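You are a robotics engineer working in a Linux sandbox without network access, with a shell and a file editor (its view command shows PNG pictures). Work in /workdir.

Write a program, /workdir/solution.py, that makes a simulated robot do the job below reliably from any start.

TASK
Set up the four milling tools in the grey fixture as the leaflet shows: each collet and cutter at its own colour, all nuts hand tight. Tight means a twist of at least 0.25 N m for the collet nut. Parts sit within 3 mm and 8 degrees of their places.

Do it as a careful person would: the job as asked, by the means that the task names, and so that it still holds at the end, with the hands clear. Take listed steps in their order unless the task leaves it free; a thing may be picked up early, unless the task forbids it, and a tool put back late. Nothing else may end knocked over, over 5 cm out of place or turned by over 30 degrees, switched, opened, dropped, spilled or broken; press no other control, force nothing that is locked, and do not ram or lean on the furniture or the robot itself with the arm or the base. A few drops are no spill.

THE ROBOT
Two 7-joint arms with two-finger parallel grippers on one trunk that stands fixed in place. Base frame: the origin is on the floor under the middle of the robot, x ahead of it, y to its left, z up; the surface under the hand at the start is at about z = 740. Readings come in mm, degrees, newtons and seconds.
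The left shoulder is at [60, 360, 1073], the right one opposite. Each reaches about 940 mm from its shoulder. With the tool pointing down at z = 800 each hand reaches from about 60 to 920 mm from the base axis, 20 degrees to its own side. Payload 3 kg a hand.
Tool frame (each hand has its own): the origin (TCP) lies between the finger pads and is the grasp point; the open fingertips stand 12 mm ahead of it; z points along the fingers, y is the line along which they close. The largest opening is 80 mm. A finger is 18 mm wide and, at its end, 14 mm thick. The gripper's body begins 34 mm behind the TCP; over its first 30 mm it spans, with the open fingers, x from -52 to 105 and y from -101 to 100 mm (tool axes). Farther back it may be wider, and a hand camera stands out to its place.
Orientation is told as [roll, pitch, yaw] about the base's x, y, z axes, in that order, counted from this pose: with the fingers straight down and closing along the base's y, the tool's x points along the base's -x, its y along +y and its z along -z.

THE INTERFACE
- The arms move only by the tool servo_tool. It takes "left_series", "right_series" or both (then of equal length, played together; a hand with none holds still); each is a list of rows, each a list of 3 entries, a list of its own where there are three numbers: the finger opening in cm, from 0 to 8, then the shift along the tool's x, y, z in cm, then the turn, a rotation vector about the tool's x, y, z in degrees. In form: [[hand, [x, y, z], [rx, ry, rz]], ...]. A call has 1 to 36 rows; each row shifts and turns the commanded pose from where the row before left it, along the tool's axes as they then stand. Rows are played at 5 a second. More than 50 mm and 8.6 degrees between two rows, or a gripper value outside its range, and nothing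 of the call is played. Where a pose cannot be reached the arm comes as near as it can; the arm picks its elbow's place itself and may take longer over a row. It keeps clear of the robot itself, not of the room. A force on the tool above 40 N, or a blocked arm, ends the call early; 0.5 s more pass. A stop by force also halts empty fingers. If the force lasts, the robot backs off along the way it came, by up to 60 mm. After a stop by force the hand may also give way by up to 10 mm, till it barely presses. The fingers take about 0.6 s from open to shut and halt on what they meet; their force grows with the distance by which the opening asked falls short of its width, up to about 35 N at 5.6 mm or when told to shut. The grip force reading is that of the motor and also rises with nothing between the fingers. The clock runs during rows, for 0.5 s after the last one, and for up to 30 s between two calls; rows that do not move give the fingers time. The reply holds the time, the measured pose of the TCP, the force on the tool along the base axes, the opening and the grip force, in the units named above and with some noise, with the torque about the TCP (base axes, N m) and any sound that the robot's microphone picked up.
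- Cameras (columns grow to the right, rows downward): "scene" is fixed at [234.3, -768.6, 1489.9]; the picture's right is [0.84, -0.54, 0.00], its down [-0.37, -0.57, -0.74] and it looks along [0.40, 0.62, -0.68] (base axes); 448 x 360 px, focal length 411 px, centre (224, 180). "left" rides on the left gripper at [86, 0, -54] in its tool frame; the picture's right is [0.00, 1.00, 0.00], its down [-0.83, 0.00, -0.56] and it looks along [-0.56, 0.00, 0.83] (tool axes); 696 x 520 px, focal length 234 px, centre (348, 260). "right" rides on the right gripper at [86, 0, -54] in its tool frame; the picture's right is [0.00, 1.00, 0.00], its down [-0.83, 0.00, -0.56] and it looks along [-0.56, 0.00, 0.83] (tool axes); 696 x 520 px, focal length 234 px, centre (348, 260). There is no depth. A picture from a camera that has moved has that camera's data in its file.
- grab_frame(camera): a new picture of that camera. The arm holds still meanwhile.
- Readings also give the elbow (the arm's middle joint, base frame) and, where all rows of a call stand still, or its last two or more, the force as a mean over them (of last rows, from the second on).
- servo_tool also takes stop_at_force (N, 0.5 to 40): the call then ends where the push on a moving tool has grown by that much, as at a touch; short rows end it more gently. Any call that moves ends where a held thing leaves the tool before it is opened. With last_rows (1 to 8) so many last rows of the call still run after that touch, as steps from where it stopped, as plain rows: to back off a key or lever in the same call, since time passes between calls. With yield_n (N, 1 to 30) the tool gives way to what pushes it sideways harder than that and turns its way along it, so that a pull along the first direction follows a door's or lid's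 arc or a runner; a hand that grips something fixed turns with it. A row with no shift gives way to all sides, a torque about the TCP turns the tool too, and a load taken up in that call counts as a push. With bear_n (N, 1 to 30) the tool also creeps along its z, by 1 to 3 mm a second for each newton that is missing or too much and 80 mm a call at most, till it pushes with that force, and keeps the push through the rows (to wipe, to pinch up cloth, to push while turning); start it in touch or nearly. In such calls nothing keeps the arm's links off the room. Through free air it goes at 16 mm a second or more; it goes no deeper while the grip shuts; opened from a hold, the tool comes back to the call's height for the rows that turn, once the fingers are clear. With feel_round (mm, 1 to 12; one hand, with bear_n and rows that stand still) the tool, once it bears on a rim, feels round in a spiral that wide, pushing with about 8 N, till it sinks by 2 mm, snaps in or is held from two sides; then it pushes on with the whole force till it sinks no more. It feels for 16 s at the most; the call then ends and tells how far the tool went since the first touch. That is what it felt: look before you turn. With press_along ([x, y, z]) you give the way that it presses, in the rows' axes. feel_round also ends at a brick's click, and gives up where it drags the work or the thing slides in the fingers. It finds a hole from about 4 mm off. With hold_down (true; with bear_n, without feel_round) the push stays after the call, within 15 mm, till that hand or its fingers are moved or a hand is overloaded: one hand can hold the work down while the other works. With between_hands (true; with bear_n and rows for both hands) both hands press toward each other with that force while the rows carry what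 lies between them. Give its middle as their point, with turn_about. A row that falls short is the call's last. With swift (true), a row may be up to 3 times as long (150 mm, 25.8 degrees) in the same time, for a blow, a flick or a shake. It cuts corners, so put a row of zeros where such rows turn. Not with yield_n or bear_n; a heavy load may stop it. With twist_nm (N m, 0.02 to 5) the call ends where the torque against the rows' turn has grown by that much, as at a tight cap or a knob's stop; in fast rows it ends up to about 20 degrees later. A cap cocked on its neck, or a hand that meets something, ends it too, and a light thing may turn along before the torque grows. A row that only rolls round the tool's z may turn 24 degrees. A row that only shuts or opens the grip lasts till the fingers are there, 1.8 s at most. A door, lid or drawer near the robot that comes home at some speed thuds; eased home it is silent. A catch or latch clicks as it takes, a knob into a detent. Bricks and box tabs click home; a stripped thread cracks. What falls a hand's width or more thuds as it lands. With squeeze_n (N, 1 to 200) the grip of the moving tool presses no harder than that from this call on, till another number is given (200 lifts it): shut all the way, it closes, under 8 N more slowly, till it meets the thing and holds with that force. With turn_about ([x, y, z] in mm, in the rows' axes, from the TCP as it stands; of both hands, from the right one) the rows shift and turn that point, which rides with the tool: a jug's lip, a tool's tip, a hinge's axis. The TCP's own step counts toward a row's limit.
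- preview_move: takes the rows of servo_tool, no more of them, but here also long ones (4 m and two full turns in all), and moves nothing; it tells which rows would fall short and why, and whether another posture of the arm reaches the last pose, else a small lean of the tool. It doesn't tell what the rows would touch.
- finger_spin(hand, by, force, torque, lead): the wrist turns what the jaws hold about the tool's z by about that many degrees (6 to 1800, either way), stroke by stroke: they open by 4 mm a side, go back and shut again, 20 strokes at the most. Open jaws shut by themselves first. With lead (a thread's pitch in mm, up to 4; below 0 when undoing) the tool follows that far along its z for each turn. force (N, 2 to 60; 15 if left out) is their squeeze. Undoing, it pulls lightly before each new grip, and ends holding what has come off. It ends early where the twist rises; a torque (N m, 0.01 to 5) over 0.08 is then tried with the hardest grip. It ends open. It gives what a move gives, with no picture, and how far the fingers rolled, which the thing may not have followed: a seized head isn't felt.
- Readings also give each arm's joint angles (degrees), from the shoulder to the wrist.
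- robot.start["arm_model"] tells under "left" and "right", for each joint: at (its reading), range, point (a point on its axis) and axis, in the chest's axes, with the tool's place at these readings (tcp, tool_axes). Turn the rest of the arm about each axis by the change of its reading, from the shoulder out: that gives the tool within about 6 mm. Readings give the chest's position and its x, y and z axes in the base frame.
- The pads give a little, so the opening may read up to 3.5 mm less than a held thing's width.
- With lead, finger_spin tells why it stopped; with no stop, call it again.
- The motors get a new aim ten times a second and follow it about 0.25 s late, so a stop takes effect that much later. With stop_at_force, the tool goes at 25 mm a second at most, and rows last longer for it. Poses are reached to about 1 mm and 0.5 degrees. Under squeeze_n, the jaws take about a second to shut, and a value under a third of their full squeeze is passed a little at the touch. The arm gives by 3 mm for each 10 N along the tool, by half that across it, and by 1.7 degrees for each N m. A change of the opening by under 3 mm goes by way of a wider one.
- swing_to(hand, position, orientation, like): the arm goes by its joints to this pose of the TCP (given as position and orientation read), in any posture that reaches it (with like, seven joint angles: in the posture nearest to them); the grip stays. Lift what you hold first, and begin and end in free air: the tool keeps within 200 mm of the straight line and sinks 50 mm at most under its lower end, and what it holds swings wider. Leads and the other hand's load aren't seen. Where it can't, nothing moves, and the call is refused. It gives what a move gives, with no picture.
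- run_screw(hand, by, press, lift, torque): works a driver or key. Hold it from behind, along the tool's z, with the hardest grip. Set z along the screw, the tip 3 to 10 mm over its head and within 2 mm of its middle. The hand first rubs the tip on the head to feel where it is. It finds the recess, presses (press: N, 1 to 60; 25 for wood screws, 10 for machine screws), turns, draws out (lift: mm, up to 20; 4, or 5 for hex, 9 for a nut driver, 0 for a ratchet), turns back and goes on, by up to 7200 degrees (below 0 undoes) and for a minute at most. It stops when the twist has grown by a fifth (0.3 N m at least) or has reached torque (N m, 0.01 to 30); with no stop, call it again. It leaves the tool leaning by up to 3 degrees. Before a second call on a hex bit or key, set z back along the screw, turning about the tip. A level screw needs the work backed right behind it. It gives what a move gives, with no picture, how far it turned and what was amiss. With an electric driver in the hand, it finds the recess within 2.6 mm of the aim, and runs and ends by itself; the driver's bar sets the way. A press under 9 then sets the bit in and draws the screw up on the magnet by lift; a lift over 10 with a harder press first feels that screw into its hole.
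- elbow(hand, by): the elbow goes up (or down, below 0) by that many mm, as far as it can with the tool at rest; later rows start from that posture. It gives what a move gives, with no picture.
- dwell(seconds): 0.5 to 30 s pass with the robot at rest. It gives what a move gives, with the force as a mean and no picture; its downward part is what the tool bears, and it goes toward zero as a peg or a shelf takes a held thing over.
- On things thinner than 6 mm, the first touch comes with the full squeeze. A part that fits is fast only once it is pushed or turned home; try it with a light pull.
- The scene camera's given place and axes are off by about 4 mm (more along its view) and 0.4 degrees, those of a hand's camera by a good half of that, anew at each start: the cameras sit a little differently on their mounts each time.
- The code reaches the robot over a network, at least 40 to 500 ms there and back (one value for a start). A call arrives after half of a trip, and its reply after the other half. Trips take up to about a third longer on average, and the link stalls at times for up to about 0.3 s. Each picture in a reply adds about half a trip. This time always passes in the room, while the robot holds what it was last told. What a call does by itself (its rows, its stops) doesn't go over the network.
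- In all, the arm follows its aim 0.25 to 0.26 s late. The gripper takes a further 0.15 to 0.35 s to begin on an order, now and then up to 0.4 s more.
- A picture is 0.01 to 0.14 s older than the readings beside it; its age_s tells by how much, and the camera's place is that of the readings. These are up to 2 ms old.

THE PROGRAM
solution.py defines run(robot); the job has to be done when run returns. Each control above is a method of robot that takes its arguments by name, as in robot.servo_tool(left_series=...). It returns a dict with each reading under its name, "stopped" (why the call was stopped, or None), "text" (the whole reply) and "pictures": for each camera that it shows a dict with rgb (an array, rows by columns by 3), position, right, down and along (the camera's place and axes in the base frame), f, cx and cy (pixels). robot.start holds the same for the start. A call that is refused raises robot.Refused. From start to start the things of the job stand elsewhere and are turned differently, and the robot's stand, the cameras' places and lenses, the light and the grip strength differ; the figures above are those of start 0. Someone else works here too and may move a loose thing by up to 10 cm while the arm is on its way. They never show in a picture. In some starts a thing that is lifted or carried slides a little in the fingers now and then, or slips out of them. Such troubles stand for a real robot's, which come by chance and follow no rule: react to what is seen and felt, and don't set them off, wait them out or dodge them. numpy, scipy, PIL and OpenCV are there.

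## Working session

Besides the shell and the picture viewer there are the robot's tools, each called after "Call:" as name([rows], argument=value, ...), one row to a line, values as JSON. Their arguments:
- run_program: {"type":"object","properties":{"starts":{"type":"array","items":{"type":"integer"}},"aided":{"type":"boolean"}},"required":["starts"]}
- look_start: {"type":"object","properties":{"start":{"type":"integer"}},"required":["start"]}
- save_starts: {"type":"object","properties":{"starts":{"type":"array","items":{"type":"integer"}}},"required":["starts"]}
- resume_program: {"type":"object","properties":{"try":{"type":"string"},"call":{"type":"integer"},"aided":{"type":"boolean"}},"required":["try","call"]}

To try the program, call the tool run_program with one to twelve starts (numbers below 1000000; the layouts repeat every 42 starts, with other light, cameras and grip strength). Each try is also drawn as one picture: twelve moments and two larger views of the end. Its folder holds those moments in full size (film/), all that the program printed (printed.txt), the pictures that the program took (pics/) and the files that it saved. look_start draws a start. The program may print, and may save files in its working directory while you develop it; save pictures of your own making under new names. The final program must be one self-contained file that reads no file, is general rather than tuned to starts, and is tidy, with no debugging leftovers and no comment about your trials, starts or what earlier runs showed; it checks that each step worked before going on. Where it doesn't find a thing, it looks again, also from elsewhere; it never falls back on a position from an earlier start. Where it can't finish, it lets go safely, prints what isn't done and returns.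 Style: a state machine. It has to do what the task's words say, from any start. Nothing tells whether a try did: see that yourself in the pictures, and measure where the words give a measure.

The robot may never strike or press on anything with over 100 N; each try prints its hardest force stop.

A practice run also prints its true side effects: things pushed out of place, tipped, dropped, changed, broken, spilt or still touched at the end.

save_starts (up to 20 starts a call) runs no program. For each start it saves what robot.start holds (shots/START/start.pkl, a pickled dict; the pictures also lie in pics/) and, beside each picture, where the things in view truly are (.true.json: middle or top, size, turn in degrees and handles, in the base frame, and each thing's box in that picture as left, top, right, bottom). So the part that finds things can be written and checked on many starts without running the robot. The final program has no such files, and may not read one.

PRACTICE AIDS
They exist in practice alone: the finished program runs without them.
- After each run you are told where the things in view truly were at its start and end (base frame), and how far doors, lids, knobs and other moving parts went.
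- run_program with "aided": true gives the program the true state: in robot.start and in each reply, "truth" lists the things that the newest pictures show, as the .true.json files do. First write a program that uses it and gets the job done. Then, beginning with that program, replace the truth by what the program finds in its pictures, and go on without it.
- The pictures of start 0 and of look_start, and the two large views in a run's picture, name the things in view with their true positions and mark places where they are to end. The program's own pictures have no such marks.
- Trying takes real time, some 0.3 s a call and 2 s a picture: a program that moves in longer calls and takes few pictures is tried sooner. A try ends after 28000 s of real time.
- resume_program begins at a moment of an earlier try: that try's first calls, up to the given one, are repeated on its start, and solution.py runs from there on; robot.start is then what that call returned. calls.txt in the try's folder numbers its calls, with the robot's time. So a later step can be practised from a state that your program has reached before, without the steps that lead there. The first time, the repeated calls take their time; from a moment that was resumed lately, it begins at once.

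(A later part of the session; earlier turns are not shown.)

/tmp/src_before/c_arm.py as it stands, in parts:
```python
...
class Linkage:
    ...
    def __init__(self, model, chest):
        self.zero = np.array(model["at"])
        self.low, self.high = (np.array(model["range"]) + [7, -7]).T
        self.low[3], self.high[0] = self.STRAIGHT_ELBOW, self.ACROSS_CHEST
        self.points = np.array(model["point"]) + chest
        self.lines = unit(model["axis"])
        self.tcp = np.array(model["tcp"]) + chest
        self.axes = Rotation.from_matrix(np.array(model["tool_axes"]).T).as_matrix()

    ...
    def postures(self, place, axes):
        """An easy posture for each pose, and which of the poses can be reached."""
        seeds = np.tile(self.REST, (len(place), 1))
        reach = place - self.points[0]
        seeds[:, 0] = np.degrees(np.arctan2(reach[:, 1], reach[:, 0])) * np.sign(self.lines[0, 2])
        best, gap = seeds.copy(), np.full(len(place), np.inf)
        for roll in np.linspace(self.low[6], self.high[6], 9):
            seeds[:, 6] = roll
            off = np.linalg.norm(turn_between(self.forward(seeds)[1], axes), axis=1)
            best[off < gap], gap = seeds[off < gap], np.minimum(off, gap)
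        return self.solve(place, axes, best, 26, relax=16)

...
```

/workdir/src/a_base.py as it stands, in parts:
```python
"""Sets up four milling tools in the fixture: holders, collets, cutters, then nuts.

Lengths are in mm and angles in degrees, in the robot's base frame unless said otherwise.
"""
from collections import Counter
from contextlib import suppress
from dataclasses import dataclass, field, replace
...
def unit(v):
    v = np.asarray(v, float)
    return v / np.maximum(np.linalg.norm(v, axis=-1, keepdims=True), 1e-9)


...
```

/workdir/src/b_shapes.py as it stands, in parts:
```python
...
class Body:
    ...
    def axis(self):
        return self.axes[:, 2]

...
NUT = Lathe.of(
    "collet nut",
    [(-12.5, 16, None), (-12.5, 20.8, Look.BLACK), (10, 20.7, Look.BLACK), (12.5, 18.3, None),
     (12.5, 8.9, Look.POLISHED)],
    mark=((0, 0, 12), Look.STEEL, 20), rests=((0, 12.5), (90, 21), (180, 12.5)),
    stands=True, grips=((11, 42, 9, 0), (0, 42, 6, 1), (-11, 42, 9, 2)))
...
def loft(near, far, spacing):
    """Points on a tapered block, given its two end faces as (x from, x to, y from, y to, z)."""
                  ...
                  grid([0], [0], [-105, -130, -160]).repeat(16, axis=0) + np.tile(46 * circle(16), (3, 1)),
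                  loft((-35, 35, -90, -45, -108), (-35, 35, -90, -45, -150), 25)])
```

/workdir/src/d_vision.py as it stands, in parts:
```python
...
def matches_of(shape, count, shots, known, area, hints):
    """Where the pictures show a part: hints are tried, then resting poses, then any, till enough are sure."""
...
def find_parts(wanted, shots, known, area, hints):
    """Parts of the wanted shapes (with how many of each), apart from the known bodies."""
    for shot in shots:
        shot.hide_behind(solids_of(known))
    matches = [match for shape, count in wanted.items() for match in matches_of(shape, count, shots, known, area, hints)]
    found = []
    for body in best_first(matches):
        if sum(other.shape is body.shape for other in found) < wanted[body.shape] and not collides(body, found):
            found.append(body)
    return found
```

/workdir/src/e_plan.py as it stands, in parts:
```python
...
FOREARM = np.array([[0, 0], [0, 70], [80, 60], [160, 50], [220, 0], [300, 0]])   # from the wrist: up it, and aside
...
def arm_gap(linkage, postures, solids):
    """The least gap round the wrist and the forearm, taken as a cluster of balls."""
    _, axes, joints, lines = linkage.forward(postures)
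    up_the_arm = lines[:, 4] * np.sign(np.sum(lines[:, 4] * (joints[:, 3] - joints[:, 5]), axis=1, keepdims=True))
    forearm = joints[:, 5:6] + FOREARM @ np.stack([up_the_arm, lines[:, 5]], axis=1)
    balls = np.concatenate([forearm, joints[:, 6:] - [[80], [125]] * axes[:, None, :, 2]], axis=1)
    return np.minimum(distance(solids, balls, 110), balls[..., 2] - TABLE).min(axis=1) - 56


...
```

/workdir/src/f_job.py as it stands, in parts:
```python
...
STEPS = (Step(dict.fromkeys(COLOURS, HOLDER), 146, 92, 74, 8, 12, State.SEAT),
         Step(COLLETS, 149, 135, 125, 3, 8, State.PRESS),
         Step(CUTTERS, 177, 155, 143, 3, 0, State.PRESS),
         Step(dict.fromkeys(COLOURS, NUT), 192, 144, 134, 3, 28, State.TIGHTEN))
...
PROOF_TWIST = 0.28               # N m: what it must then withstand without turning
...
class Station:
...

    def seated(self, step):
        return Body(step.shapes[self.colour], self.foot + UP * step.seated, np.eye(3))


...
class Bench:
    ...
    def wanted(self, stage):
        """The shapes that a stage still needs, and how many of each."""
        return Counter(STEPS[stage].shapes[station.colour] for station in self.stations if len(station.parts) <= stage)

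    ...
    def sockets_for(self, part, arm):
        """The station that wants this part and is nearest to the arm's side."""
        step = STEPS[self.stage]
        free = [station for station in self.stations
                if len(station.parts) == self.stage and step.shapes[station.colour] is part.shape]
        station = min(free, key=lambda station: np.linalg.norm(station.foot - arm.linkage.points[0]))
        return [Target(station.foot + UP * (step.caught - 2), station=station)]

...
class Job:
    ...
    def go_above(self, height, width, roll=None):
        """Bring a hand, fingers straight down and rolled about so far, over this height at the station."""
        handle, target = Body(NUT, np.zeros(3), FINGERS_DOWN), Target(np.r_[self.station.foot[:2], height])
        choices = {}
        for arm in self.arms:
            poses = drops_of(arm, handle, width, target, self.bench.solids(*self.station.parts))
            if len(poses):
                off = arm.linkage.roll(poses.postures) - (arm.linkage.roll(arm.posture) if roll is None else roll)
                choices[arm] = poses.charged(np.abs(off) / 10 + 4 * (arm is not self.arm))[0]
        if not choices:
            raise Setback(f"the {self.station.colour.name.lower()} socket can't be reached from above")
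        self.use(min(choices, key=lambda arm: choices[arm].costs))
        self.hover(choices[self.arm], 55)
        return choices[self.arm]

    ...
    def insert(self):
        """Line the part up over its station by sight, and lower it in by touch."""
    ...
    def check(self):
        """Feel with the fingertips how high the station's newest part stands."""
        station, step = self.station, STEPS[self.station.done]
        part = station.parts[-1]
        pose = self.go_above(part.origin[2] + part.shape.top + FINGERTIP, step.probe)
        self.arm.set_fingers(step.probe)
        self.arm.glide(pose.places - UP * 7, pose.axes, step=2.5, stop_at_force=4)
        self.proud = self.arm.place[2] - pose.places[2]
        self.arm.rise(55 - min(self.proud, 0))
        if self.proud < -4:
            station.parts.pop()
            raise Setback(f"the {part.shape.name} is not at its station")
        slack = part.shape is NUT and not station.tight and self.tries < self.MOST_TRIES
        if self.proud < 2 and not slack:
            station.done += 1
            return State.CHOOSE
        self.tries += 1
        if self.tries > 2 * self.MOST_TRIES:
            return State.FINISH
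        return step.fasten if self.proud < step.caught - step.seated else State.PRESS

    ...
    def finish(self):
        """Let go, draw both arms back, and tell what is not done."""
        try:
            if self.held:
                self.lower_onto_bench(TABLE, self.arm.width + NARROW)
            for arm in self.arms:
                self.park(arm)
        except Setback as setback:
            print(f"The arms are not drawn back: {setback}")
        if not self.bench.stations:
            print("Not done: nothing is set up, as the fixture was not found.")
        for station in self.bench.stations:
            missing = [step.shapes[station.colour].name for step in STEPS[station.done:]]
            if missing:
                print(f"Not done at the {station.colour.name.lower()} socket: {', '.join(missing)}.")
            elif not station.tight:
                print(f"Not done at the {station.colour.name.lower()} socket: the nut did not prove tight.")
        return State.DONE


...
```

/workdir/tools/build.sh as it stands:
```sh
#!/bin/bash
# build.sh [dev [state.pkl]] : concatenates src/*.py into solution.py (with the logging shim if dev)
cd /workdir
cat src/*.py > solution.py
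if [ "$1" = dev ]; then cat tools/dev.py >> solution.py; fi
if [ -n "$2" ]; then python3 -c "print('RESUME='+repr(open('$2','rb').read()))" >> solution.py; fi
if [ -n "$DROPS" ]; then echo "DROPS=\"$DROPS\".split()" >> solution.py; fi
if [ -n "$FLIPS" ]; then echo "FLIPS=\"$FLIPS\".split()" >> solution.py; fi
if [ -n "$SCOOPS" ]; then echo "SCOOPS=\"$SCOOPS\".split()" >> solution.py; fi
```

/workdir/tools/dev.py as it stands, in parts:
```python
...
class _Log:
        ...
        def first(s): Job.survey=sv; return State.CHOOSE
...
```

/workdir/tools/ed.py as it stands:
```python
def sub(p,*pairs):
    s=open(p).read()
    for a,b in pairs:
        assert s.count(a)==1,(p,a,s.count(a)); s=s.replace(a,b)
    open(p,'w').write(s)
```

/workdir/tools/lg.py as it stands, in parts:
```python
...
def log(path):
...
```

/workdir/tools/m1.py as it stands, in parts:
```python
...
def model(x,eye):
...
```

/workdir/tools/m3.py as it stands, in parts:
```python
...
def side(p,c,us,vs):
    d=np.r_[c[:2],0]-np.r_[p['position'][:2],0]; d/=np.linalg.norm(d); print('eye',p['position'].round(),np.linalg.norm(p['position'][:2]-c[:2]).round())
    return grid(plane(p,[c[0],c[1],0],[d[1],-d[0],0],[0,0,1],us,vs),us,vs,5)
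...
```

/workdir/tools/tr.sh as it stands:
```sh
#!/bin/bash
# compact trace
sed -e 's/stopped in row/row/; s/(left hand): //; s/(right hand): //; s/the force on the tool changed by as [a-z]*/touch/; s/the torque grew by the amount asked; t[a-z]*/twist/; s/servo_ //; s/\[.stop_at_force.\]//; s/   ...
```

```bash
cd /workdir && cat tools/ed.py && python3 - <<'E'
import sys; sys.path.insert(0,'tools')
from ed import sub
sub('src/e_plan.py',
 ("    forearm = joints[:, 5:6] + FOREARM @ np.stack([up_the_arm, lines[:, 5]], axis=1)\n",
  "    forearm = joints[:, 5:6] + FOREARM @ np.stack([up_the_arm, lines[:, 5] * linkage.handedness], axis=1)\n"))
sub('src/c_arm.py',
 ("        self.lines = unit(model[\"axis\"])\n",
  "        self.lines = unit(model[\"axis\"])\n        self.handedness = np.sign(self.lines[0, 2])    # the arms are mirror images\n"),
 ("* np.sign(self.lines[0, 2])\n        best", "* self.handedness\n        best"))
sub('src/b_shapes.py',
 ("                  loft((-35, 35, -90, -45, -108), (-35, 35, -90, -45, -150), 25)])",
  "                  loft((-35, 35, -90, 90, -108), (-35, 35, -90, 90, -150), 25)])"))
sub('src/f_job.py',
 ('''        """The station that wants this part and is nearest to the arm's side."""
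        step = STEPS[self.stage]
''','''        """The station that wants this part and is nearest to the arm's side. A nut has to be seen upright first."""
        if part.shape is NUT and part.axis[2] < 0.95:
            return []
        step = STEPS[self.stage]
'''))
E
tools/build.sh dev; cat tools/dev.py; cat tools/scn.py; awk 'length>120{print FILENAME": "FNR}' src/*.py
```

```text
def sub(p,*pairs):
    s=open(p).read()
    for a,b in pairs:
        assert s.count(a)==1,(p,a,s.count(a)); s=s.replace(a,b)
    open(p,'w').write(s)


# ---- dev shim
import pickle as _pk, time as _tm, traceback as _tb
np.set_printoptions(precision=1,suppress=True,linewidth=170)
class _Log:
    def __init__(s,r):
        s._r=r; s.start=r.start; s.Refused=r.Refused; s.f=open('log.pkl','wb'); s.truth=r.start.get('truth'); s.n=0; s.last=r.start
        s._w('start',{},r.start)
    def _w(s,name,k,rep):
        rep=dict(rep)
        if 'pictures' in rep: rep['pictures']={c:{**p,'rgb':cv2.imencode('.png',p['rgb'])[1]} for c,p in rep['pictures'].items()}
        _pk.dump((name,k,rep),s.f); s.f.flush()
    def __getattr__(s,name):
        def f(**k):
            try: rep=getattr(s._r,name)(**k)
            except s.Refused as e:
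                s._w(name,k,{'refused':str(e)}); raise
            s.n+=1; s._w(name,k,rep); s.truth=rep.get('truth',s.truth)
            if 't' in rep: s.last=rep
            if name!='grab_frame' and (rep.get('stopped') or 'feel_round' in k or name=='finger_spin' or 'twist_nm' in k):
                h=k.get('hand') or ('left' if 'left_series' in k else 'right')
                _t('      #%d'%s.n,name[:6],[x for x in k if x in Arm.STOPS],str(rep['stopped'])[:70],'z',rep[h+'_position'][2],'F',rep[h+'_contact_force'],'w',rep[h+'_gripper_width'],rep.get('fingers rolled',''))
            if rep.get('sound') or rep.get('sounds'): _t('      #%d sound'%s.n,rep.get('sound') or rep.get('sounds'))
            return rep
        return f
_T=open('trace.txt','w')
def _t(*a): print(*a,file=_T,flush=True)
_N={'ball nose cutter':'red cutter','taper cutter':'yellow cutter','end cutter':'green cutter','roughing cutter':'blue cutter'}
def _err(b):
    c=[t for t in _L.truth or [] if _N.get(t['name'],t['name'])==b.shape.name]
    if not c: return ''
    t=min(c,key=lambda t:np.linalg.norm(t['centre']-b.origin))
    o=b.at([0,0,t['size'][2]/2-35]) if 'cutter' in t['name'] else b.origin
    return f"err {o-t['centre']} tilt {angle_between(b.axis,UP):.1f}/{t['tilt']}"
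def _wrap(name):
    f=getattr(Job,name)
    def g(s):
        m=s.move
        _t(f"#{_L.n} t={_L.last['t']:.0f} cpu={_tm.process_time():.0f} {name}",*([m.part.shape.name,m.part.origin,m.arm.side,f'cost {m.cost:.1f} w{m.pick.widths} lean {angle_between(m.pick.axes[:,2],-UP):.0f}',m.target.station.colour.name if m.target.station else 'aside'] if name=='pick' else []))
        if name=='choose': _pk.dump((_L.n,[(b.shape.name,b.origin,b.axes) for b in s.bench.bodies()],[(x.done,len(x.parts)) for x in s.bench.stations],[a.mount_error for a in s.arms]),open('state%04d.pkl'%_L.n,'wb'))
        try: r=f(s)
        except Setback as e: _t('   SETBACK',e); raise
        if name=='check': _t(f'   proud {s.proud:.1f}',_err(s.station.parts[-1]))
        if name=='put_down' and r is State.CHOOSE: _t('   rests',s.bench.loose[-1].origin,round(s.bench.loose[-1].grade,2),_err(s.bench.loose[-1]))
        if name=='survey': _t('   found',len(s.bench.furniture),len(s.bench.loose),'least',min([round(b.grade,2) for b in s.bench.loose],default=0),[a.mount_error for a in s.arms])
        return r
    g.__wrapped__=f; setattr(Job,name,g)
for _s in State:
    if _s.value: _wrap(_s.value)
_review=Bench.review; _quiet=[0]
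def _rec(s,body,shot,r,a,k,tag=''):
    _t(f'   see #{_L.n} {body.shape.name} g={r.grade:.2f}{tag} moved',r.origin-body.origin,f'{angle_between(r.axis,body.axis):.1f}',_err(r))
    _pk.dump((_L.n,(body.shape.name,body.origin,body.axes),[(b.shape.name,b.origin,b.axes) for b in s.bodies(body)+list(k.get('before',()))],a,shot.arm.mount_error),_RV); _RV.flush()
def _rv(s,body,shot,*a,**k):
    r=_review(s,body,shot,*a,**k)
    if _quiet[0]: _quiet.append((body,r,a,k))
    else: _rec(s,body,shot,r,a,k)
    return r
_lah=Job.look_at_hold
def _lh(s,shot):
    _quiet[:]=[1]; r=_lah(s,shot); q=_quiet[1:]; _quiet[:]=[0]
    _rec(s.bench,q[0][0],shot,r,q[0][2],q[0][3],f' (kept {q[0][1].grade:.2f} slid {max(x[1].grade for x in q[1:]):.2f})'); return r
Job.look_at_hold=_lh
_RV=open('reviews.pkl','wb')
Bench.review=_rv
def run(robot):
    global _L
    _L=_Log(robot); job=Job(_L); Job.MOST_SETBACKS=8
    if 'RESUME' in globals():
        SH={s.name:s for s in [FIXTURE,*FURNITURE,HOLDER,NUT,*COLLETS.values(),*CUTTERS.values()]}
        n,B,done,me=_pk.loads(RESUME); B=[Body(SH[a],o,x) for a,o,x in B]; b=job.bench; b.fixture=B.pop(0)
        while B and B[0].shape in FURNITURE: x=B.pop(0); b.furniture[x.shape]=x
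        for (c,y),(d,np_) in zip(SOCKETS.items(),done):
            st=Station(c,b.fixture.at([0,y,0]),[B.pop(0) for _ in range(np_)],d); b.stations.append(st)
            if d: st.foot[:2]=st.parts[-1].origin[:2]
        b.loose=B
        for a,m in zip(job.arms,me): a.mount_error=m
        job.arm=max(job.arms,key=lambda a:np.abs(a.posture-Arm.PARK).max())
        sv=Job.survey
        def first(s): Job.survey=sv; return State.CHOOSE
        Job.survey=first
    drops=list(globals().get('DROPS',[]))
    if drops:
        Job.MOST_SETBACKS=8+len(drops)
        trav=Job.travel
        def trav2(s,arm,posture,place=None,axes=None):
            kind=s.held and next((d for d in drops if s.held.shape.name.replace(' ','_').endswith(d)),None)
            if kind in drops and arm is s.arm and s.station:
                p=s.held.carried(arm.place,arm.axes).origin; goal=s.station.foot
                arm.glide(arm.place+UP*50); arm.glide(arm.place+[-50,0,0])
                drops.remove(kind); _t('   FORCED DROP',kind,s.held.carried(arm.place,arm.axes).origin); arm.set_fingers(arm.width+30); arm.set_fingers(0); raise Setback('forced drop')
            return trav(s,arm,posture,place,axes)
        Job.travel=trav2
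    flips=list(globals().get('FLIPS',[]))
    if flips:
        nm=Bench.next_move
        def nm2(b,out):
            while flips:
                parts=[p for p in b.loose if p.shape.name.replace(' ','_').endswith(flips[0])]
                p=max(parts,key=lambda p:round(angle_between(p.axis,UP)/30)*1000-np.linalg.norm(p.origin[:2]-[500,0])); t=angle_between(p.axis,UP)
                if t>135: _t('   FLIPPED',flips.pop(0)); continue
                tilt=74 if t<45 else 135 if p.shape is NUT else 156; h=-(p.shape.hull@heading(0,90-tilt)).min()
                m=b.best_move([x for x in parts if abs(angle_between(x.axis,UP)-t)<20],lambda part,arm:[Target(np.r_[b.spots_for(part,arm)[0].origin[:2],TABLE+h],tilt)],out)
                if m: return m
                _t('   CANNOT FLIP',flips.pop(0))
            return nm(b,out)
        Bench.next_move=nm2
    scoops=list(globals().get('SCOOPS',[]))
    if scoops:
        po=picks_of
        def po2(part,solids):
            P=po(part,solids)
            if part.shape.name.replace(' ','_') in scoops and 45<angle_between(part.axis,UP)<135 and not flips: return P[P.holds<0]
            return P
        globals()['picks_of']=po2
        pd=Job.put_down
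        def pd2(s):
            n=s.held.shape.name.replace(' ','_')
            if s.move.pick.holds<0 and n in scoops: scoops.remove(n); _t('   SCOOPED',n,'w',s.arm.width)
            return pd(s)
        Job.put_down=pd2
    try: job.run()
    except Exception: _t(_tb.format_exc()); print(_tb.format_exc()[-600:])
    _t(f"end #{_L.n} t={_L.last['t']:.0f} cpu={_tm.process_time():.0f} setbacks {job.setbacks}")
# caches the scenes found in survey logs
from ev import *
import pickle
os.makedirs('/workdir/scenes',exist_ok=True)
SH={s.name:s for s in [S.FIXTURE,*S.FURNITURE,S.HOLDER,S.NUT,*S.COLLETS.values(),*S.CUTTERS.values()]}
def get(n):
    st,B=pickle.load(open(f'/workdir/scenes/{n}.pkl','rb')); rb=R(st)
    return {s:S.Arm(rb,s) for s in('left','right')},[S.Body(SH[a],o,x) for a,o,x in B]
if __name__=='__main__':
  for path in sys.argv[1:]:
    L,arms,shots,F,_=scene(path,range(16)); n=int(path.split('start')[-1])%42
    st={k:v for k,v in L[0][2].items() if k!='pictures'}
    pickle.dump((st,[(b.shape.name,b.origin,b.axes) for b in F]),open(f'/workdir/scenes/{n}.pkl','wb')); print(n,len(F),end='; ')
src/d_vision.py: 350
```

```bash
cd /workdir && python3 - <<'E'
import sys; sys.path.insert(0,'tools')
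from ed import sub
sub('src/d_vision.py',
 ("    matches = [match for shape, count in wanted.items() for match in matches_of(shape, count, shots, known, area, hints)]\n",
  "    matches = [match for shape in wanted for match in matches_of(shape, wanted[shape], shots, known, area, hints)]\n"))
E
tools/build.sh; head -20 tools/ev.py; cd tools; (OMP_NUM_THREADS=1 timeout 570 python3 dry.py 24 32 35 4 13 > /tmp/dry1.txt 2>&1 &) ; OMP_NUM_THREADS=1 timeout 570 python3 dry.py 38 41 18 1 2 > /tmp/dry2.txt 2>&1; cat /tmp/dry1.txt /tmp/dry2.txt
```

```text
import sys; sys.path.insert(0,'/workdir/tools')
from off import *
def scene(path,which=range(16)):
    L,arms,shots=replay(path,which=which)
    F=[S.find_furniture(S.FIXTURE,shots,((300,950),(-700,600)))]; area=S.BENCH+F[0].origin[:2,None]
    for x in shots: x.hide_behind(S.solids_of(F))
    F=[S.fit(F[0],shots,S.FLAT,(8,6,4,3,2,2),list(arms.values()))]
    for sh in S.FURNITURE:
        for x in shots: x.hide_behind(S.solids_of(F))
        F.append(S.find_furniture(sh,shots,area))
    rej=[]
    for w in ({S.HOLDER:4},{S.NUT:4},dict.fromkeys(S.COLLETS.values(),1),dict.fromkeys(S.CUTTERS.values(),1)):
        F+=S.find_parts(w,shots,F,area,[S.Body(S.HOLDER,h,np.eye(3)) for h in F[1].at(S.CARRIER_HOLES)])
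    return L,arms,shots,F,rej
if __name__=='__main__':
  for path in sys.argv[1:]:
    t0=time.time(); L,arms,shots,F,rej=scene(path); T=truth(L[:shots[-1].call+1])
    print(path.split('/')[-1],'%.0fs'%(time.time()-t0),*[f'{b.grade:.2f}' for b in F[:4]],end='')
    o=[]
    for t in T:
24 60s l4 l4 r6 [holder@408,215 w28.0 r2] r3 | r1 r1 r1 r2/20 | r0 r0 r0 r0 | r2 r2/20 l3 r4/20 |
32 46s [nut@831,29 w42.0 l3/20] r4 r3 [holder@732,47 w16.0 l9] l2 [holder@912,136 w49.0 l10] l5 | r2 r1 r1/20 r2/20 | r0 r0 r0 r0 | r2 r3 r7/20 r7/30 |
35 42s l7 r8 [holder@838,14 w16.0 r5] r3 [holder@726,-115 w16.0 r7] r3 | r1 r1 r1 r1 | r0 r0 r0 r0 | r2 r2/20 r4/30 r3/30 |
4 56s [nut@840,1 w42.0 r3/30] r5 l6 [holder@808,359 w32.0 l2] l3 [holder@820,171 w16.0 l4] l3 | l1 r2 r1 r2/20 | r0 r0 r0 r0 | r2 r2 r2/20 l2/20 |
13 46s r4 l4 [holder@728,259 w28.0 l3] l3 [holder@590,-138 w16.0 l4] r4 | r1 r1 r4/30 r6/30 | r0 r0 r0 r0 | r2/20 r3 r3 r4 |
38 59s [nut@823,-25 w42.0 r1/20] l3 [holder@817,192 w32.0 l2] l3 [holder@828,299 w32.0 l2] l3 [holder@696,117 w16.0 l5] r5 | r1 r1 r1 r1 | r0 r0 r0 r0 | r2 r2/20 r2/20 l3 |
41 69s r4 r6 [holder@561,96 w32.0 r2] r3 [holder@466,121 w28.0 r2] r3 | r1 r1 r2 r4/30 | r0 r0 r0 r0 | r2 l3 r5/20 r4/20 |
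18 39s r3 r4 r8 [holder@756,186 w32.0 l3] l3 | l1 l1 r2 r1 | r0 r0 r0 r0 | l4/20 l4/30 r6/30 r8 |
1 74s [nut@828,-18 w42.0 r2/20] l4 r6 r9 [holder@421,248 w32.0 r1] r4 | r1 r1 r1 r8/22 | r0 r0 r0 r0 | r2 r2/20 r2/20 l5 |
2 40s r2 l4 l4 [holder@790,138 w16.0 l5] r5 | r1 r1 r1 r2/20 | r0 r0 r0 r0 | r2 r2/20 l3/20 r6/30 |
```

```bash
cd /workdir && cp solution.py /tmp/sol_ev.py && cat tools/off.py | head -20; ls runs; cd tools; (OMP_NUM_THREADS=1 nohup python3 ev.py ../runs/011_start* > /tmp/ev.txt 2>&1 &); sleep 8; cd ..; DROPS="nut cutter" tools/build.sh dev
```

```text
"""offline access to the program's parts and logs"""
import sys,glob,types,time
sys.path.insert(0,'/workdir/tools')
import os
os.environ.setdefault('OMP_NUM_THREADS','1'); os.environ.setdefault('OPENBLAS_NUM_THREADS','1')
import numpy as np, cv2
from lg import log,truth
from vz import mont
np.set_printoptions(precision=2,suppress=True,linewidth=170)
S=types.ModuleType('S'); sys.modules['S']=S
for f in sorted(glob.glob('/workdir/src/*.py')): exec(compile(open(f).read(),f,'exec'),S.__dict__)
class R:
    Refused=Exception
    def __init__(s,st): s.start=st
def replay(path,arms=None,which=None):
    L=log(path); rb=R(L[0][2]); arms=arms or {s:S.Arm(rb,s) for s in('left','right')}; shots=[]; last=L[0][2]; n_=0
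    for i,(n,k,r) in enumerate(L):
        if n=='grab_frame':
            if which is None or n_ in which:
                a=arms[k['camera']]; a.reply=last; sh=S.Shot(a,r['pictures'][k['camera']]); sh.rgb=r['pictures'][k['camera']]['rgb']; sh.call=i; sh.truth=r.get('truth'); sh.hide_behind([]); shots.append(sh)
002_start1
005_start0
006_start0
007_start0
008_start0
009_start0
010_start0
011_start1
011_start12
011_start13
011_start15
011_start18
011_start2
011_start24
011_start32
011_start35
011_start38
011_start4
011_start41
012_start0
013_start2
013_start24
014_start1
015_start1
016_start1
017_start12
017_start15
018_start15
019_start15
020_start15
021_start24
022_start24
023_start24
024_start77
025_start74
026_start46
027_start55
028_start46
```

Call:
run_program(starts=[80], aided=true)

```text
start 80: the program ran to its end; ended at 1788 s after 997 calls; force stops 0; side effects: none; picture: runs/029_start80/film.png
truly, at the start (base frame, mm): tool holder middle [697.0, 116.0, 763.0], turned -87.0 degrees; red collet middle [529.0, -275.0, 757.0], turned 11.0 degrees; ball nose cutter middle [664.0, -398.0, 779.0], turned 173.0 degrees; tool holder middle [829.0, 297.0, 763.0], turned 141.0 degrees; yellow collet middle [449.0, -270.0, 757.0], turned 174.0 degrees; taper cutter middle [783.0, -413.0, 781.0], turned 173.0 degrees; tool holder middle [625.0, 464.0, 761.0], turned 115.0 degrees; green collet middle [769.0, -250.0, 757.0], turned -83.0 degrees; end cutter middle [605.0, -390.0, 781.0], turned 173.0 degrees; tool holder middle [818.0, 191.0, 763.0], turned -138.0 degrees; blue collet middle [672.0, -338.0, 763.0], turned 173.0 degrees; roughing cutter middle [724.0, -405.0, 780.0], turned 173.0 degrees; collet nut middle [816.0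, 94.0, 752.0], turned -131.0 degrees; collet nut middle [824.0, -26.0, 752.0], turned 28.0 degrees; collet nut middle [737.0, -42.0, 752.0], turned -111.0 degrees; collet nut middle [732.0, -121.0, 752.0], turned 13.0 degrees
truly, at the end (base frame, mm): tool holder middle [630.0, -155.0, 814.0], turned 89.0 degrees; red collet middle [630.0, 115.0, 865.0], turned 7.0 degrees; ball nose cutter middle [630.0, 115.0, 881.0], turned -111.0 degrees; tool holder middle [630.0, -65.0, 814.0], turned 89.0 degrees; yellow collet middle [630.0, 25.0, 865.0], turned -137.0 degrees; taper cutter middle [630.0, 25.0, 883.0], turned -130.0 degrees; tool holder middle [630.0, 115.0, 814.0], turned -92.0 degrees; green collet middle [630.0, -65.0, 865.0], turned -63.0 degrees; end cutter middle [630.0, -65.0, 883.0], turned -157.0 degrees; tool holder middle [630.0, 25.0, 814.0], turned 88.0 degrees; roughing cutter middle [630.0, -156.0, 882.0], turned 33.0 degrees; collet nut middle [630.0, 25.0, 874.0], turned -170.0 degrees; collet nut middle [630.0, 115.0, 874.0], turned -21.0 degrees; collet nut middle [630.0, -65.0, 874.0], turned -126.0 degrees; collet nut middle [630.0, -155.0, 874.0], turned -25.0 degrees
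Setback in insert: the left arm was stopped: stopped (left hand): the held thing left the tool; the commanded pose is now the measured one
Setback in insert: forced drop
Setback in pick: the right arm was stopped: stopped in row 5 (right hand): the held thing left the tool; the commanded pose is now the measured one
Setback in insert: forced drop
```

```bash
cd /workdir; cat /tmp/ev.txt; tools/tr.sh runs/029_start80 | grep -v -E "touch z|check$|twist|seat$|proud 7| see #" | cut -c1-200
```

```text
011_start1 18s 0.59 0.64 0.72 0.59     0.3:66 1.1:61 0.3:67 0.7:70 0.6:61 0.8:68 1.4:64 0.3:61 0.1:62 0.8:67 0.4:67 0.6:60 0.4:68 0.8:70 1.0:67 0.8:66 | FP
011_start12 18s 0.60 0.68 0.69 0.60     0.6:66 0.3:60 0.5:72 0.9:67 0.3:63 0.6:71 0.5:55 0.6:63 0.8:69 0.4/2:66 0.6:63 0.5:64 0.7:72 0.5:72 0.8:73 0.8:70 | FP
011_start13 18s 0.61 0.71 0.71 0.63     0.4:69 0.9:63 1.0:62 0.9:72 1.7:55 1.3:70 1.0:72 1.1:62 1.3:65 0.6:66 1.6:64 0.5:61 1.0:72 1.4:75 0.5:71 1.4:76 | FP
011_start15 13s 0.59 0.74 0.68 0.62     1.1:72 0.9:62 1.4:65 1.1:73 0.7:66 1.5:70 1.7:73 1.5:62 1.1:68 1.4:73 0.7:63 1.5:65 0.9:72 1.5:73 1.5:75 1.1:75 | FP
011_start18 39s 0.59 0.73 0.70 0.59     0.3:69 1.0:60 1.4:69 0.4:69 0.5:59 0.9:67 0.6:70 0.7:62 0.7:64 0.9:73 0.3:60 1.4:59 0.5:71 1.0:73 0.8:71 0.9:68 | FP
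011_start2 35s 0.59 0.67 0.70 0.55     1.1:59 1.1:63 1.6:71 0.8:66 1.0:62 1.3:70 0.9:69 1.2:59 1.6:68 0.6:67 0.8:59 1.1:64 0.6:71 0.7:68 0.9:74 0.7:74 | FP
011_start24 44s 0.58 0.70 0.68 0.63     0.7:66 0.3:57 0.7:63 1.0:67 0.3:57 1.1:64 0.7:69 0.7:60 0.6:53 1.1:68 0.4:58 0.8:56 1.1:71 0.8:67 0.8:66 0.7:65 | FP
011_start32 16s 0.60 0.69 0.74 0.59     1.1:70 1.4:63 1.6:72 0.5:72 0.8:65 1.6:78 1.3:65 1.3:63 1.8:74 0.8:67 1.1:66 1.6:72 1.1:71 1.4:73 1.0:75 1.2:74 | FP
011_start35 21s 0.59 0.71 0.68 0.60     0.4:69 0.9:60 0.9:64 0.8:70 1.3:58 1.1:67 0.8:69 1.1:61 0.8:63 1.1:67 0.9:60 1.2:61 1.3:71 1.5:67 1.0:70 1.6:71 | FP
011_start38 47s 0.60 0.72 0.66 0.60     1.2:72 0.1:60 0.7:66 1.6:68 1.1:67 0.8:75 1.1:61 0.3:57 1.3:68 0.2:54 0.3:59 1.2:72 1.3:73 0.8:70 0.5:66 0.9:59 | FP
011_start4 25s 0.60 0.72 0.70 0.62     0.9:71 0.9:62 1.3:67 0.7:71 0.4:59 1.1:65 0.5:71 0.4:61 1.2:61 0.7:68 0.8:60 0.9:58 0.5:70 0.9:71 1.3:69 1.5:69 | FP
011_start41 32s 0.59 0.75 0.66 0.58     1.3:71 0.9:59 1.2:64 0.7:68 1.0:62 0.8:66 0.6:70 0.4:61 1.9:66 0.6:73 0.8:56 1.5:59 0.9:78 0.5:75 0.5:72 0.9:74 | FP
#0 t=0 survey
 found 3 16 least 0.57 [array([-1.2, -0.6, -1.9, -0.2, -0.1, 0. ]), array([ 2.7, 4.1, 6.2, 0.1, 0.1, -0.1])]
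#54 t=66 pick nut [824. -25.8 752.4] right cost 1.3 w42.0 lean 20 aside
#63 t=110 put_down
 rests [460.4 -40.9 752.5] 0.68 err [ 0.4 -0.9 0.5] tilt 0.0/0
#82 t=138 pick holder [624.6 463.9 760.8] left cost 2.8 w32.0 lean 35 RED
#93 t=158 insert
 proud 0.2 err [ 0.2 0.3 -0. ] tilt 0.0/0
#106 t=188 pick holder [818.4 191. 762.9] left cost 1.5 w32.0 lean 10 aside
#116 t=210 put_down
 rests [458.9 99.9 763. ] 0.74 err [-0.1 -0.1 0. ] tilt 90.3/90
#134 t=234 pick holder [458.9 99.9 763. ] left cost 3.4 w32.0 lean 40 YELLOW
#145 t=255 insert
 proud 0.5 err [ 0.2 0.9 -0. ] tilt 0.0/0
#174 t=330 pick holder [829.1 297.3 762.7] left cost 1.6 w32.0 lean 10 aside
#183 t=346 put_down
 rests [464.1 99.7 760.9] 0.73 err [ 0.1 0.7 -0.1] tilt 74.5/74
#201 t=371 pick holder [464.1 99.7 760.9] left cost 1.9 w32.0 lean 34 GREEN
#211 t=387 insert
 #213 swing_ [] stopped the held thing left the tool; the commanded pose z 1022.0 F [0.0, 0.5, -0.6] w 0.0 
 SETBACK the left arm was stopped: stopped the held thing left the tool; the commanded pose is now the measured one
#213 t=391 recover
#215 t=394 survey
 found 3 14 least 0.58 [array([-1.2, -0.6, -1.9, -0.2, -0.1, 0. ]), array([ 2.7, 4.1, 6.2, 0.1, 0.1, -0.1])]
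#267 t=454 pick holder [525.4 103.9 762.5] left cost 4.4 w32.0 lean 40 GREEN
#278 t=504 insert
 proud 0.4 err [ 0.3 -0.5 -0. ] tilt 0.0/0
#310 t=581 pick holder [697.1 116.1 763. ] left cost 5.0 w16.0 lean 20 aside
#318 t=592 put_down
 rests [460.4 100.5 763.8] 0.74 err [ 0.4 0.5 -1.2] tilt 90.0/90
#336 t=620 pick holder [460.4 100.5 763.8] left cost 3.4 w32.0 lean 40 BLUE
#346 t=637 insert
 proud 0.4 err [ 0.3 0.1 -0. ] tilt 0.0/0
#375 t=712 pick yellow collet [ 448.5 -270.6 757. ] left cost 0.7 w24.0 lean 0 YELLOW
#383 t=726 insert
 proud 0.3 err [ 0.2 0.9 -0. ] tilt 0.0/0
#397 t=748 pick red collet [ 529.2 -276.1 757. ] left cost 0.8 w24.0 lean 10 RED
#406 t=764 insert
 proud 0.2 err [ 0.2 0.3 -0. ] tilt 0.0/0
#419 t=786 pick green collet [ 769.3 -250.5 757.2] right cost 1.6 w24.0 lean 0 GREEN
#429 t=804 insert
 proud 0.4 err [ 0.3 -0.5 -0. ] tilt 0.0/0
#444 t=827 pick blue collet [ 671.8 -338.9 763.1] right cost 1.1 w24.0 lean 0 BLUE
#452 t=838 insert
 proud 0.2 err [ 0.3 -0.9 -0. ] tilt 0.0/0
#467 t=860 pick blue cutter [ 724.2 -406.6 781.2] right cost 0.5 w15.6 lean 0 BLUE
#475 t=872 insert
 FORCED DROP cutter [ 674.4 -405.7 901.2]
 SETBACK forced drop
#479 t=876 recover
#481 t=879 survey
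 found 3 8 least 0.6 [array([-1.2, -0.6, -1.9, -0.2, -0.1, 0. ]), array([ 2.7, 4.1, 6.2, 0.1, 0.1, -0.1])]
#532 t=939 pick yellow cutter [ 783.8 -413.6 781.3] right cost 1.5 w14.0 lean 0 YELLOW
#542 t=968 insert
 proud 0.3 err [-0.8 0.9 0.5] tilt 0.0/0
#555 t=991 pick green cutter [ 605. -390.8 781.2] right cost 0.5 w11.4 lean 0 GREEN
#563 t=1003 insert
 proud 0.1 err [ 1.3 -0.5 -0. ] tilt 0.0/0
#575 t=1026 pick blue cutter [ 674. -406.1 796.5] right cost 0.5 w15.6 lean 1 BLUE
 #583 [] row 5 the held thing left the tool; the comma z 887.0 F [-0.8, -0.4, -0.7] w 0.0 
 SETBACK the right arm was stopped: row 5 the held thing left the tool; the commanded pose is now the measured one
#583 t=1038 recover
#585 t=1040 survey
 found 3 6 least 0.6 [array([-1.2, -0.6, -1.9, -0.2, -0.1, 0. ]), array([ 2.7, 4.1, 6.2, 0.1, 0.1, -0.1])]
#636 t=1102 pick red cutter [ 662.7 -395.9 781.1] right cost 1.5 w12.0 lean 0 RED
#646 t=1126 insert
 proud 0.2 err [-0.8 0.3 -0. ] tilt 0.0/0
#658 t=1147 pick blue cutter [ 796. -576.3 747.5] right cost 5.5 w15.6 lean 37 BLUE
#668 t=1163 insert
 proud 0.3 err [ 0.3 0.1 -0. ] tilt 0.0/0
#685 t=1194 pick nut [459.8 -40.1 752.1] right cost 1.6 w42.0 lean 0 BLUE
#695 t=1212 insert
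 FORCED DROP nut [409.7 -40.9 871.3]
 SETBACK forced drop
#699 t=1217 recover
#701 t=1219 survey
 found 3 4 least 0.71 [array([-1.2, -0.6, -1.9, -0.2, -0.1, 0. ]), array([ 2.7, 4.1, 6.2, 0.1, 0.1, -0.1])]
#752 t=1278 pick nut [409.9 -41. 752.3] left cost 1.1 w42.0 lean 0 RED
#762 t=1302 insert
 proud 6.3 err [ 1.2 0.3 -6. ] tilt 0.0/0
#775 t=1325 tighten
 proud 0.2 err [ 0.2 0.3 -0. ] tilt 0.0/0
#813 t=1407 pick nut [816.4 94. 752.2] left cost 2.8 w42.0 lean 10 YELLOW
#822 t=1422 insert
 proud 6.1 err [ 0.2 0.9 -6. ] tilt 0.0/0
#836 t=1446 tighten
 proud 0.3 err [ 0.2 -0.1 -0. ] tilt 0.0/0
#874 t=1530 pick nut [ 732.4 -120.8 751.9] right cost 3.1 w42.0 lean 20 BLUE
#886 t=1552 insert
 #894 ['feel_round'] row 3 it sank and bears again, or is held fro z 889.6 F [0.5, 0.9, -0.8] w 40.5 
 proud 6.3 err [ 0.3 0.1 -6. ] tilt 0.0/0
#901 t=1588 tighten
 proud 0.4 err [ 0.3 -0.9 -0. ] tilt 0.0/0
#939 t=1667 pick nut [737.3 -42.3 752.1] right cost 2.4 w42.0 lean 20 GREEN
#948 t=1680 insert
 proud 6.4 err [ 0.3 0.5 -6. ] tilt 0.0/0
#960 t=1703 tighten
 proud 0.4 err [ 0.3 -0.5 -0. ] tilt 0.0/0
#995 t=1783 finish
end #997 t=1788 setbacks 4
```

View /workdir/runs/029_start80/film.png

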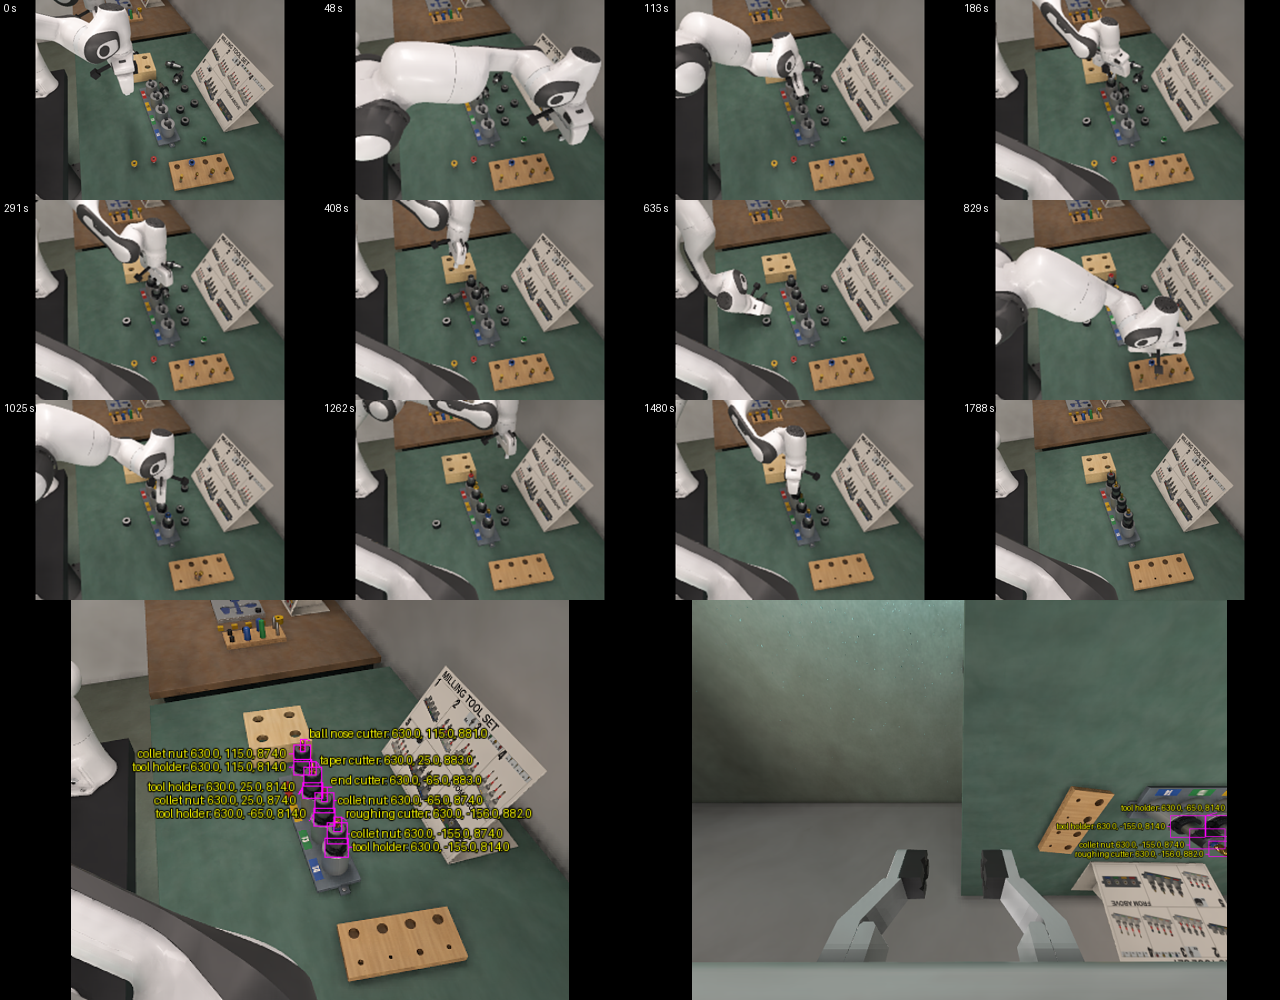

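```bash
cd /workdir && ls runs/029_start80 | grep -v state; sed -n '955,1000p' runs/029_start80/calls.txt | cut -c1-260; cat tools/lg.py; python3 - <<'E'
import sys; sys.path.insert(0,'tools')
from lg import log
import numpy as np
L=log('runs/029_start80')
for i,(n,k,r) in enumerate(L):
    if 'twist_nm' in k and r.get('stopped') and i>760:
        h='left' if 'left_series' in k else 'right'
        print(i,k['twist_nm'],len(k[h+'_series']),r['stopped'][:150],r[h+'_torque'])
E
```

```text
calls.txt
film
film.png
log.pkl
pics
printed.txt
reviews.pkl
solution.py
trace.txt
955 1693.0 s servo_tool
956 1694.6 s servo_tool
957 1695.9 s servo_tool
958 1697.1 s servo_tool
959 1702.0 s servo_tool
960 1703.4 s servo_tool
961 1704.3 s servo_tool
962 1706.2 s swing_to
963 1707.2 s servo_tool
964 1708.4 s servo_tool
965 1711.4 s servo_tool
966 1713.2 s servo_tool
967 1716.2 s servo_tool
968 1720.0 s servo_tool
969 1721.7 s servo_tool
970 1724.6 s servo_tool
971 1727.8 s servo_tool
972 1729.5 s servo_tool
973 1733.2 s servo_tool
974 1737.3 s servo_tool
975 1739.2 s servo_tool
976 1742.2 s servo_tool
977 1745.8 s servo_tool
978 1746.6 s servo_tool
979 1748.5 s servo_tool
980 1751.5 s servo_tool
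981 1755.1 s servo_tool
982 1756.8 s servo_tool
983 1759.1 s servo_tool
984 1761.8 s servo_tool
985 1763.5 s servo_tool
986 1767.3 s servo_tool
987 1768.7 s servo_tool
988 1770.4 s servo_tool
989 1771.6 s servo_tool
990 1772.7 s servo_tool
991 1774.3 s servo_tool
992 1775.2 s servo_tool
993 1776.5 s servo_tool
994 1781.9 s servo_tool
995 1783.3 s servo_tool
996 1785.8 s swing_to
997 1788.2 s swing_to
import pickle,cv2,numpy as np
def log(path):
    out=[]
    with open(path if path.endswith('.pkl') else path+'/log.pkl','rb') as f:
        while True:
            try: n,k,r=pickle.load(f)
            except EOFError: break
            for p in r.get('pictures',{}).values(): p['rgb']=cv2.imdecode(p['rgb'],1)
            out.append((n,k,r))
    return out
def pics(L): 
    return [dict(p,hand=c) for n,k,r in L if n=='grab_frame' for c,p in r['pictures'].items()]
def truth(L):
    out=[]
    for n,k,r in L:
        for t in r.get('truth',[]) or []:
            if not any(o['name']==t['name'] and np.linalg.norm(np.subtract(o['centre'],t['centre']))<3 for o in out): out.append(t)
    return out
800 0.28 12 stopped in row 9 (left hand): the torque grew by the amount asked; the commanded pose is now the measured one [0.0, 0.02, 0.01]
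803 0.5 31 stopped in row 7 (left hand): the torque grew by the amount asked; the commanded pose is now the measured one [0.01, 0.01, 0.02]
807 0.28 10 stopped in row 9 (left hand): the torque grew by the amount asked; the commanded pose is now the measured one [0.04, 0.07, -0.01]
862 0.28 12 stopped in row 9 (left hand): the torque grew by the amount asked; the commanded pose is now the measured one [-0.05, 0.04, -0.08]
865 0.5 31 stopped in row 6 (left hand): the torque grew by the amount asked; the commanded pose is now the measured one [0.12, 0.12, 0.05]
868 0.28 10 stopped in row 7 (left hand): the torque grew by the amount asked; the commanded pose is now the measured one [0.08, -0.06, -0.04]
926 0.28 12 stopped in row 9 (right hand): the torque grew by the amount asked; the commanded pose is now the measured one [-0.05, -0.09, -0.19]
930 0.5 31 stopped in row 5 (right hand): the torque grew by the amount asked; the commanded pose is now the measured one [0.12, 0.01, -0.04]
933 0.28 10 stopped in row 5 (right hand): the torque grew by the amount asked; the commanded pose is now the measured one [0.11, 0.01, 0.0]
983 0.28 12 stopped in row 9 (right hand): the torque grew by the amount asked; the commanded pose is now the measured one [0.02, 0.09, -0.18]
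986 0.5 31 stopped in row 15 (right hand): the torque grew by the amount asked; the commanded pose is now the measured one [0.12, 0.01, 0.05]
989 0.28 10 stopped in row 4 (right hand): the torque grew by the amount asked; the commanded pose is now the measured one [-0.13, -0.06, 0.05]
```

```bash
cd /workdir && python3 - <<'E'
import sys; sys.path.insert(0,'tools')
from ed import sub
sub('src/a_base.py',
 ('''"""Sets up four milling tools in the fixture: holders, collets, cutters, then nuts.

''','''"""Sets up four milling tools in the fixture: holders, collets, cutters, then nuts.

Things are found by fitting models of their shapes to pictures from the hand cameras. A state machine (Job) then
takes the parts one at a time, lowers each into its place by touch and checks it before it goes on.

'''))
sub('src/f_job.py',
 ('''        if self.proud < 2 and not slack:
            station.done += 1
''','''        if self.proud < 2 and not slack:
            print(f"The {part.shape.name} is in place at {station}.")
            station.done += 1
'''),
 ('''    def seated(self, step):
''','''    def __str__(self):
        return f"the {self.colour.name.lower()} socket"

    def seated(self, step):
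'''),
 ('''f"the {self.station.colour.name.lower()} socket can't be reached from above"''','''f"{self.station} can't be reached from above"'''),
 ('''                print(f"Not done at the {station.colour.name.lower()} socket: {', '.join(missing)}.")
            elif not station.tight:
                print(f"Not done at the {station.colour.name.lower()} socket: the nut did not prove tight.")
''','''                print(f"Not done at {station}: {', '.join(missing)}.")
            elif not station.tight:
                print(f"Not done at {station}: the nut did not prove tight.")
            else:
                print(f"Done at {station}: the nut withstood a twist of {PROOF_TWIST} N m.")
'''),
 ('"""Let go, draw both arms back, and tell what is not done."""','"""Let go, draw both arms back, and tell what is done and what is not."""'))
E
tools/build.sh; awk 'length>120{print FILENAME": "FNR}' solution.py; python3 -m pyflakes solution.py 2>&1 | head; python3 -c "
import solution, random
random.seed(); r=[]
while len(r)<20:
    s=random.randrange(100,1000000)
    if s%42 not in [x%42 for x in r]: r.append(s)
print(r,[s%42 for s in r])"; tail -5 solution.py; grep -n -i -E "start [0-9]|trial|debug|truth|pickle|open\(" solution.py; md5sum solution.py
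```

```text
python3.13: No module named pyflakes
[858165, 687284, 943317, 496105, 665563, 57575, 741360, 822511, 759560, 187784, 362304, 914322, 370518, 399188, 860589, 652516, 614446, 331547, 359844, 305469] [21, 38, 39, 1, 31, 35, 18, 25, 32, 2, 12, 24, 36, 20, 9, 4, 28, 41, 30, 3]
        return State.DONE


def run(robot):
    Job(robot).run()
b0c96213a1a380355abc3c5261b262f7  solution.py
```

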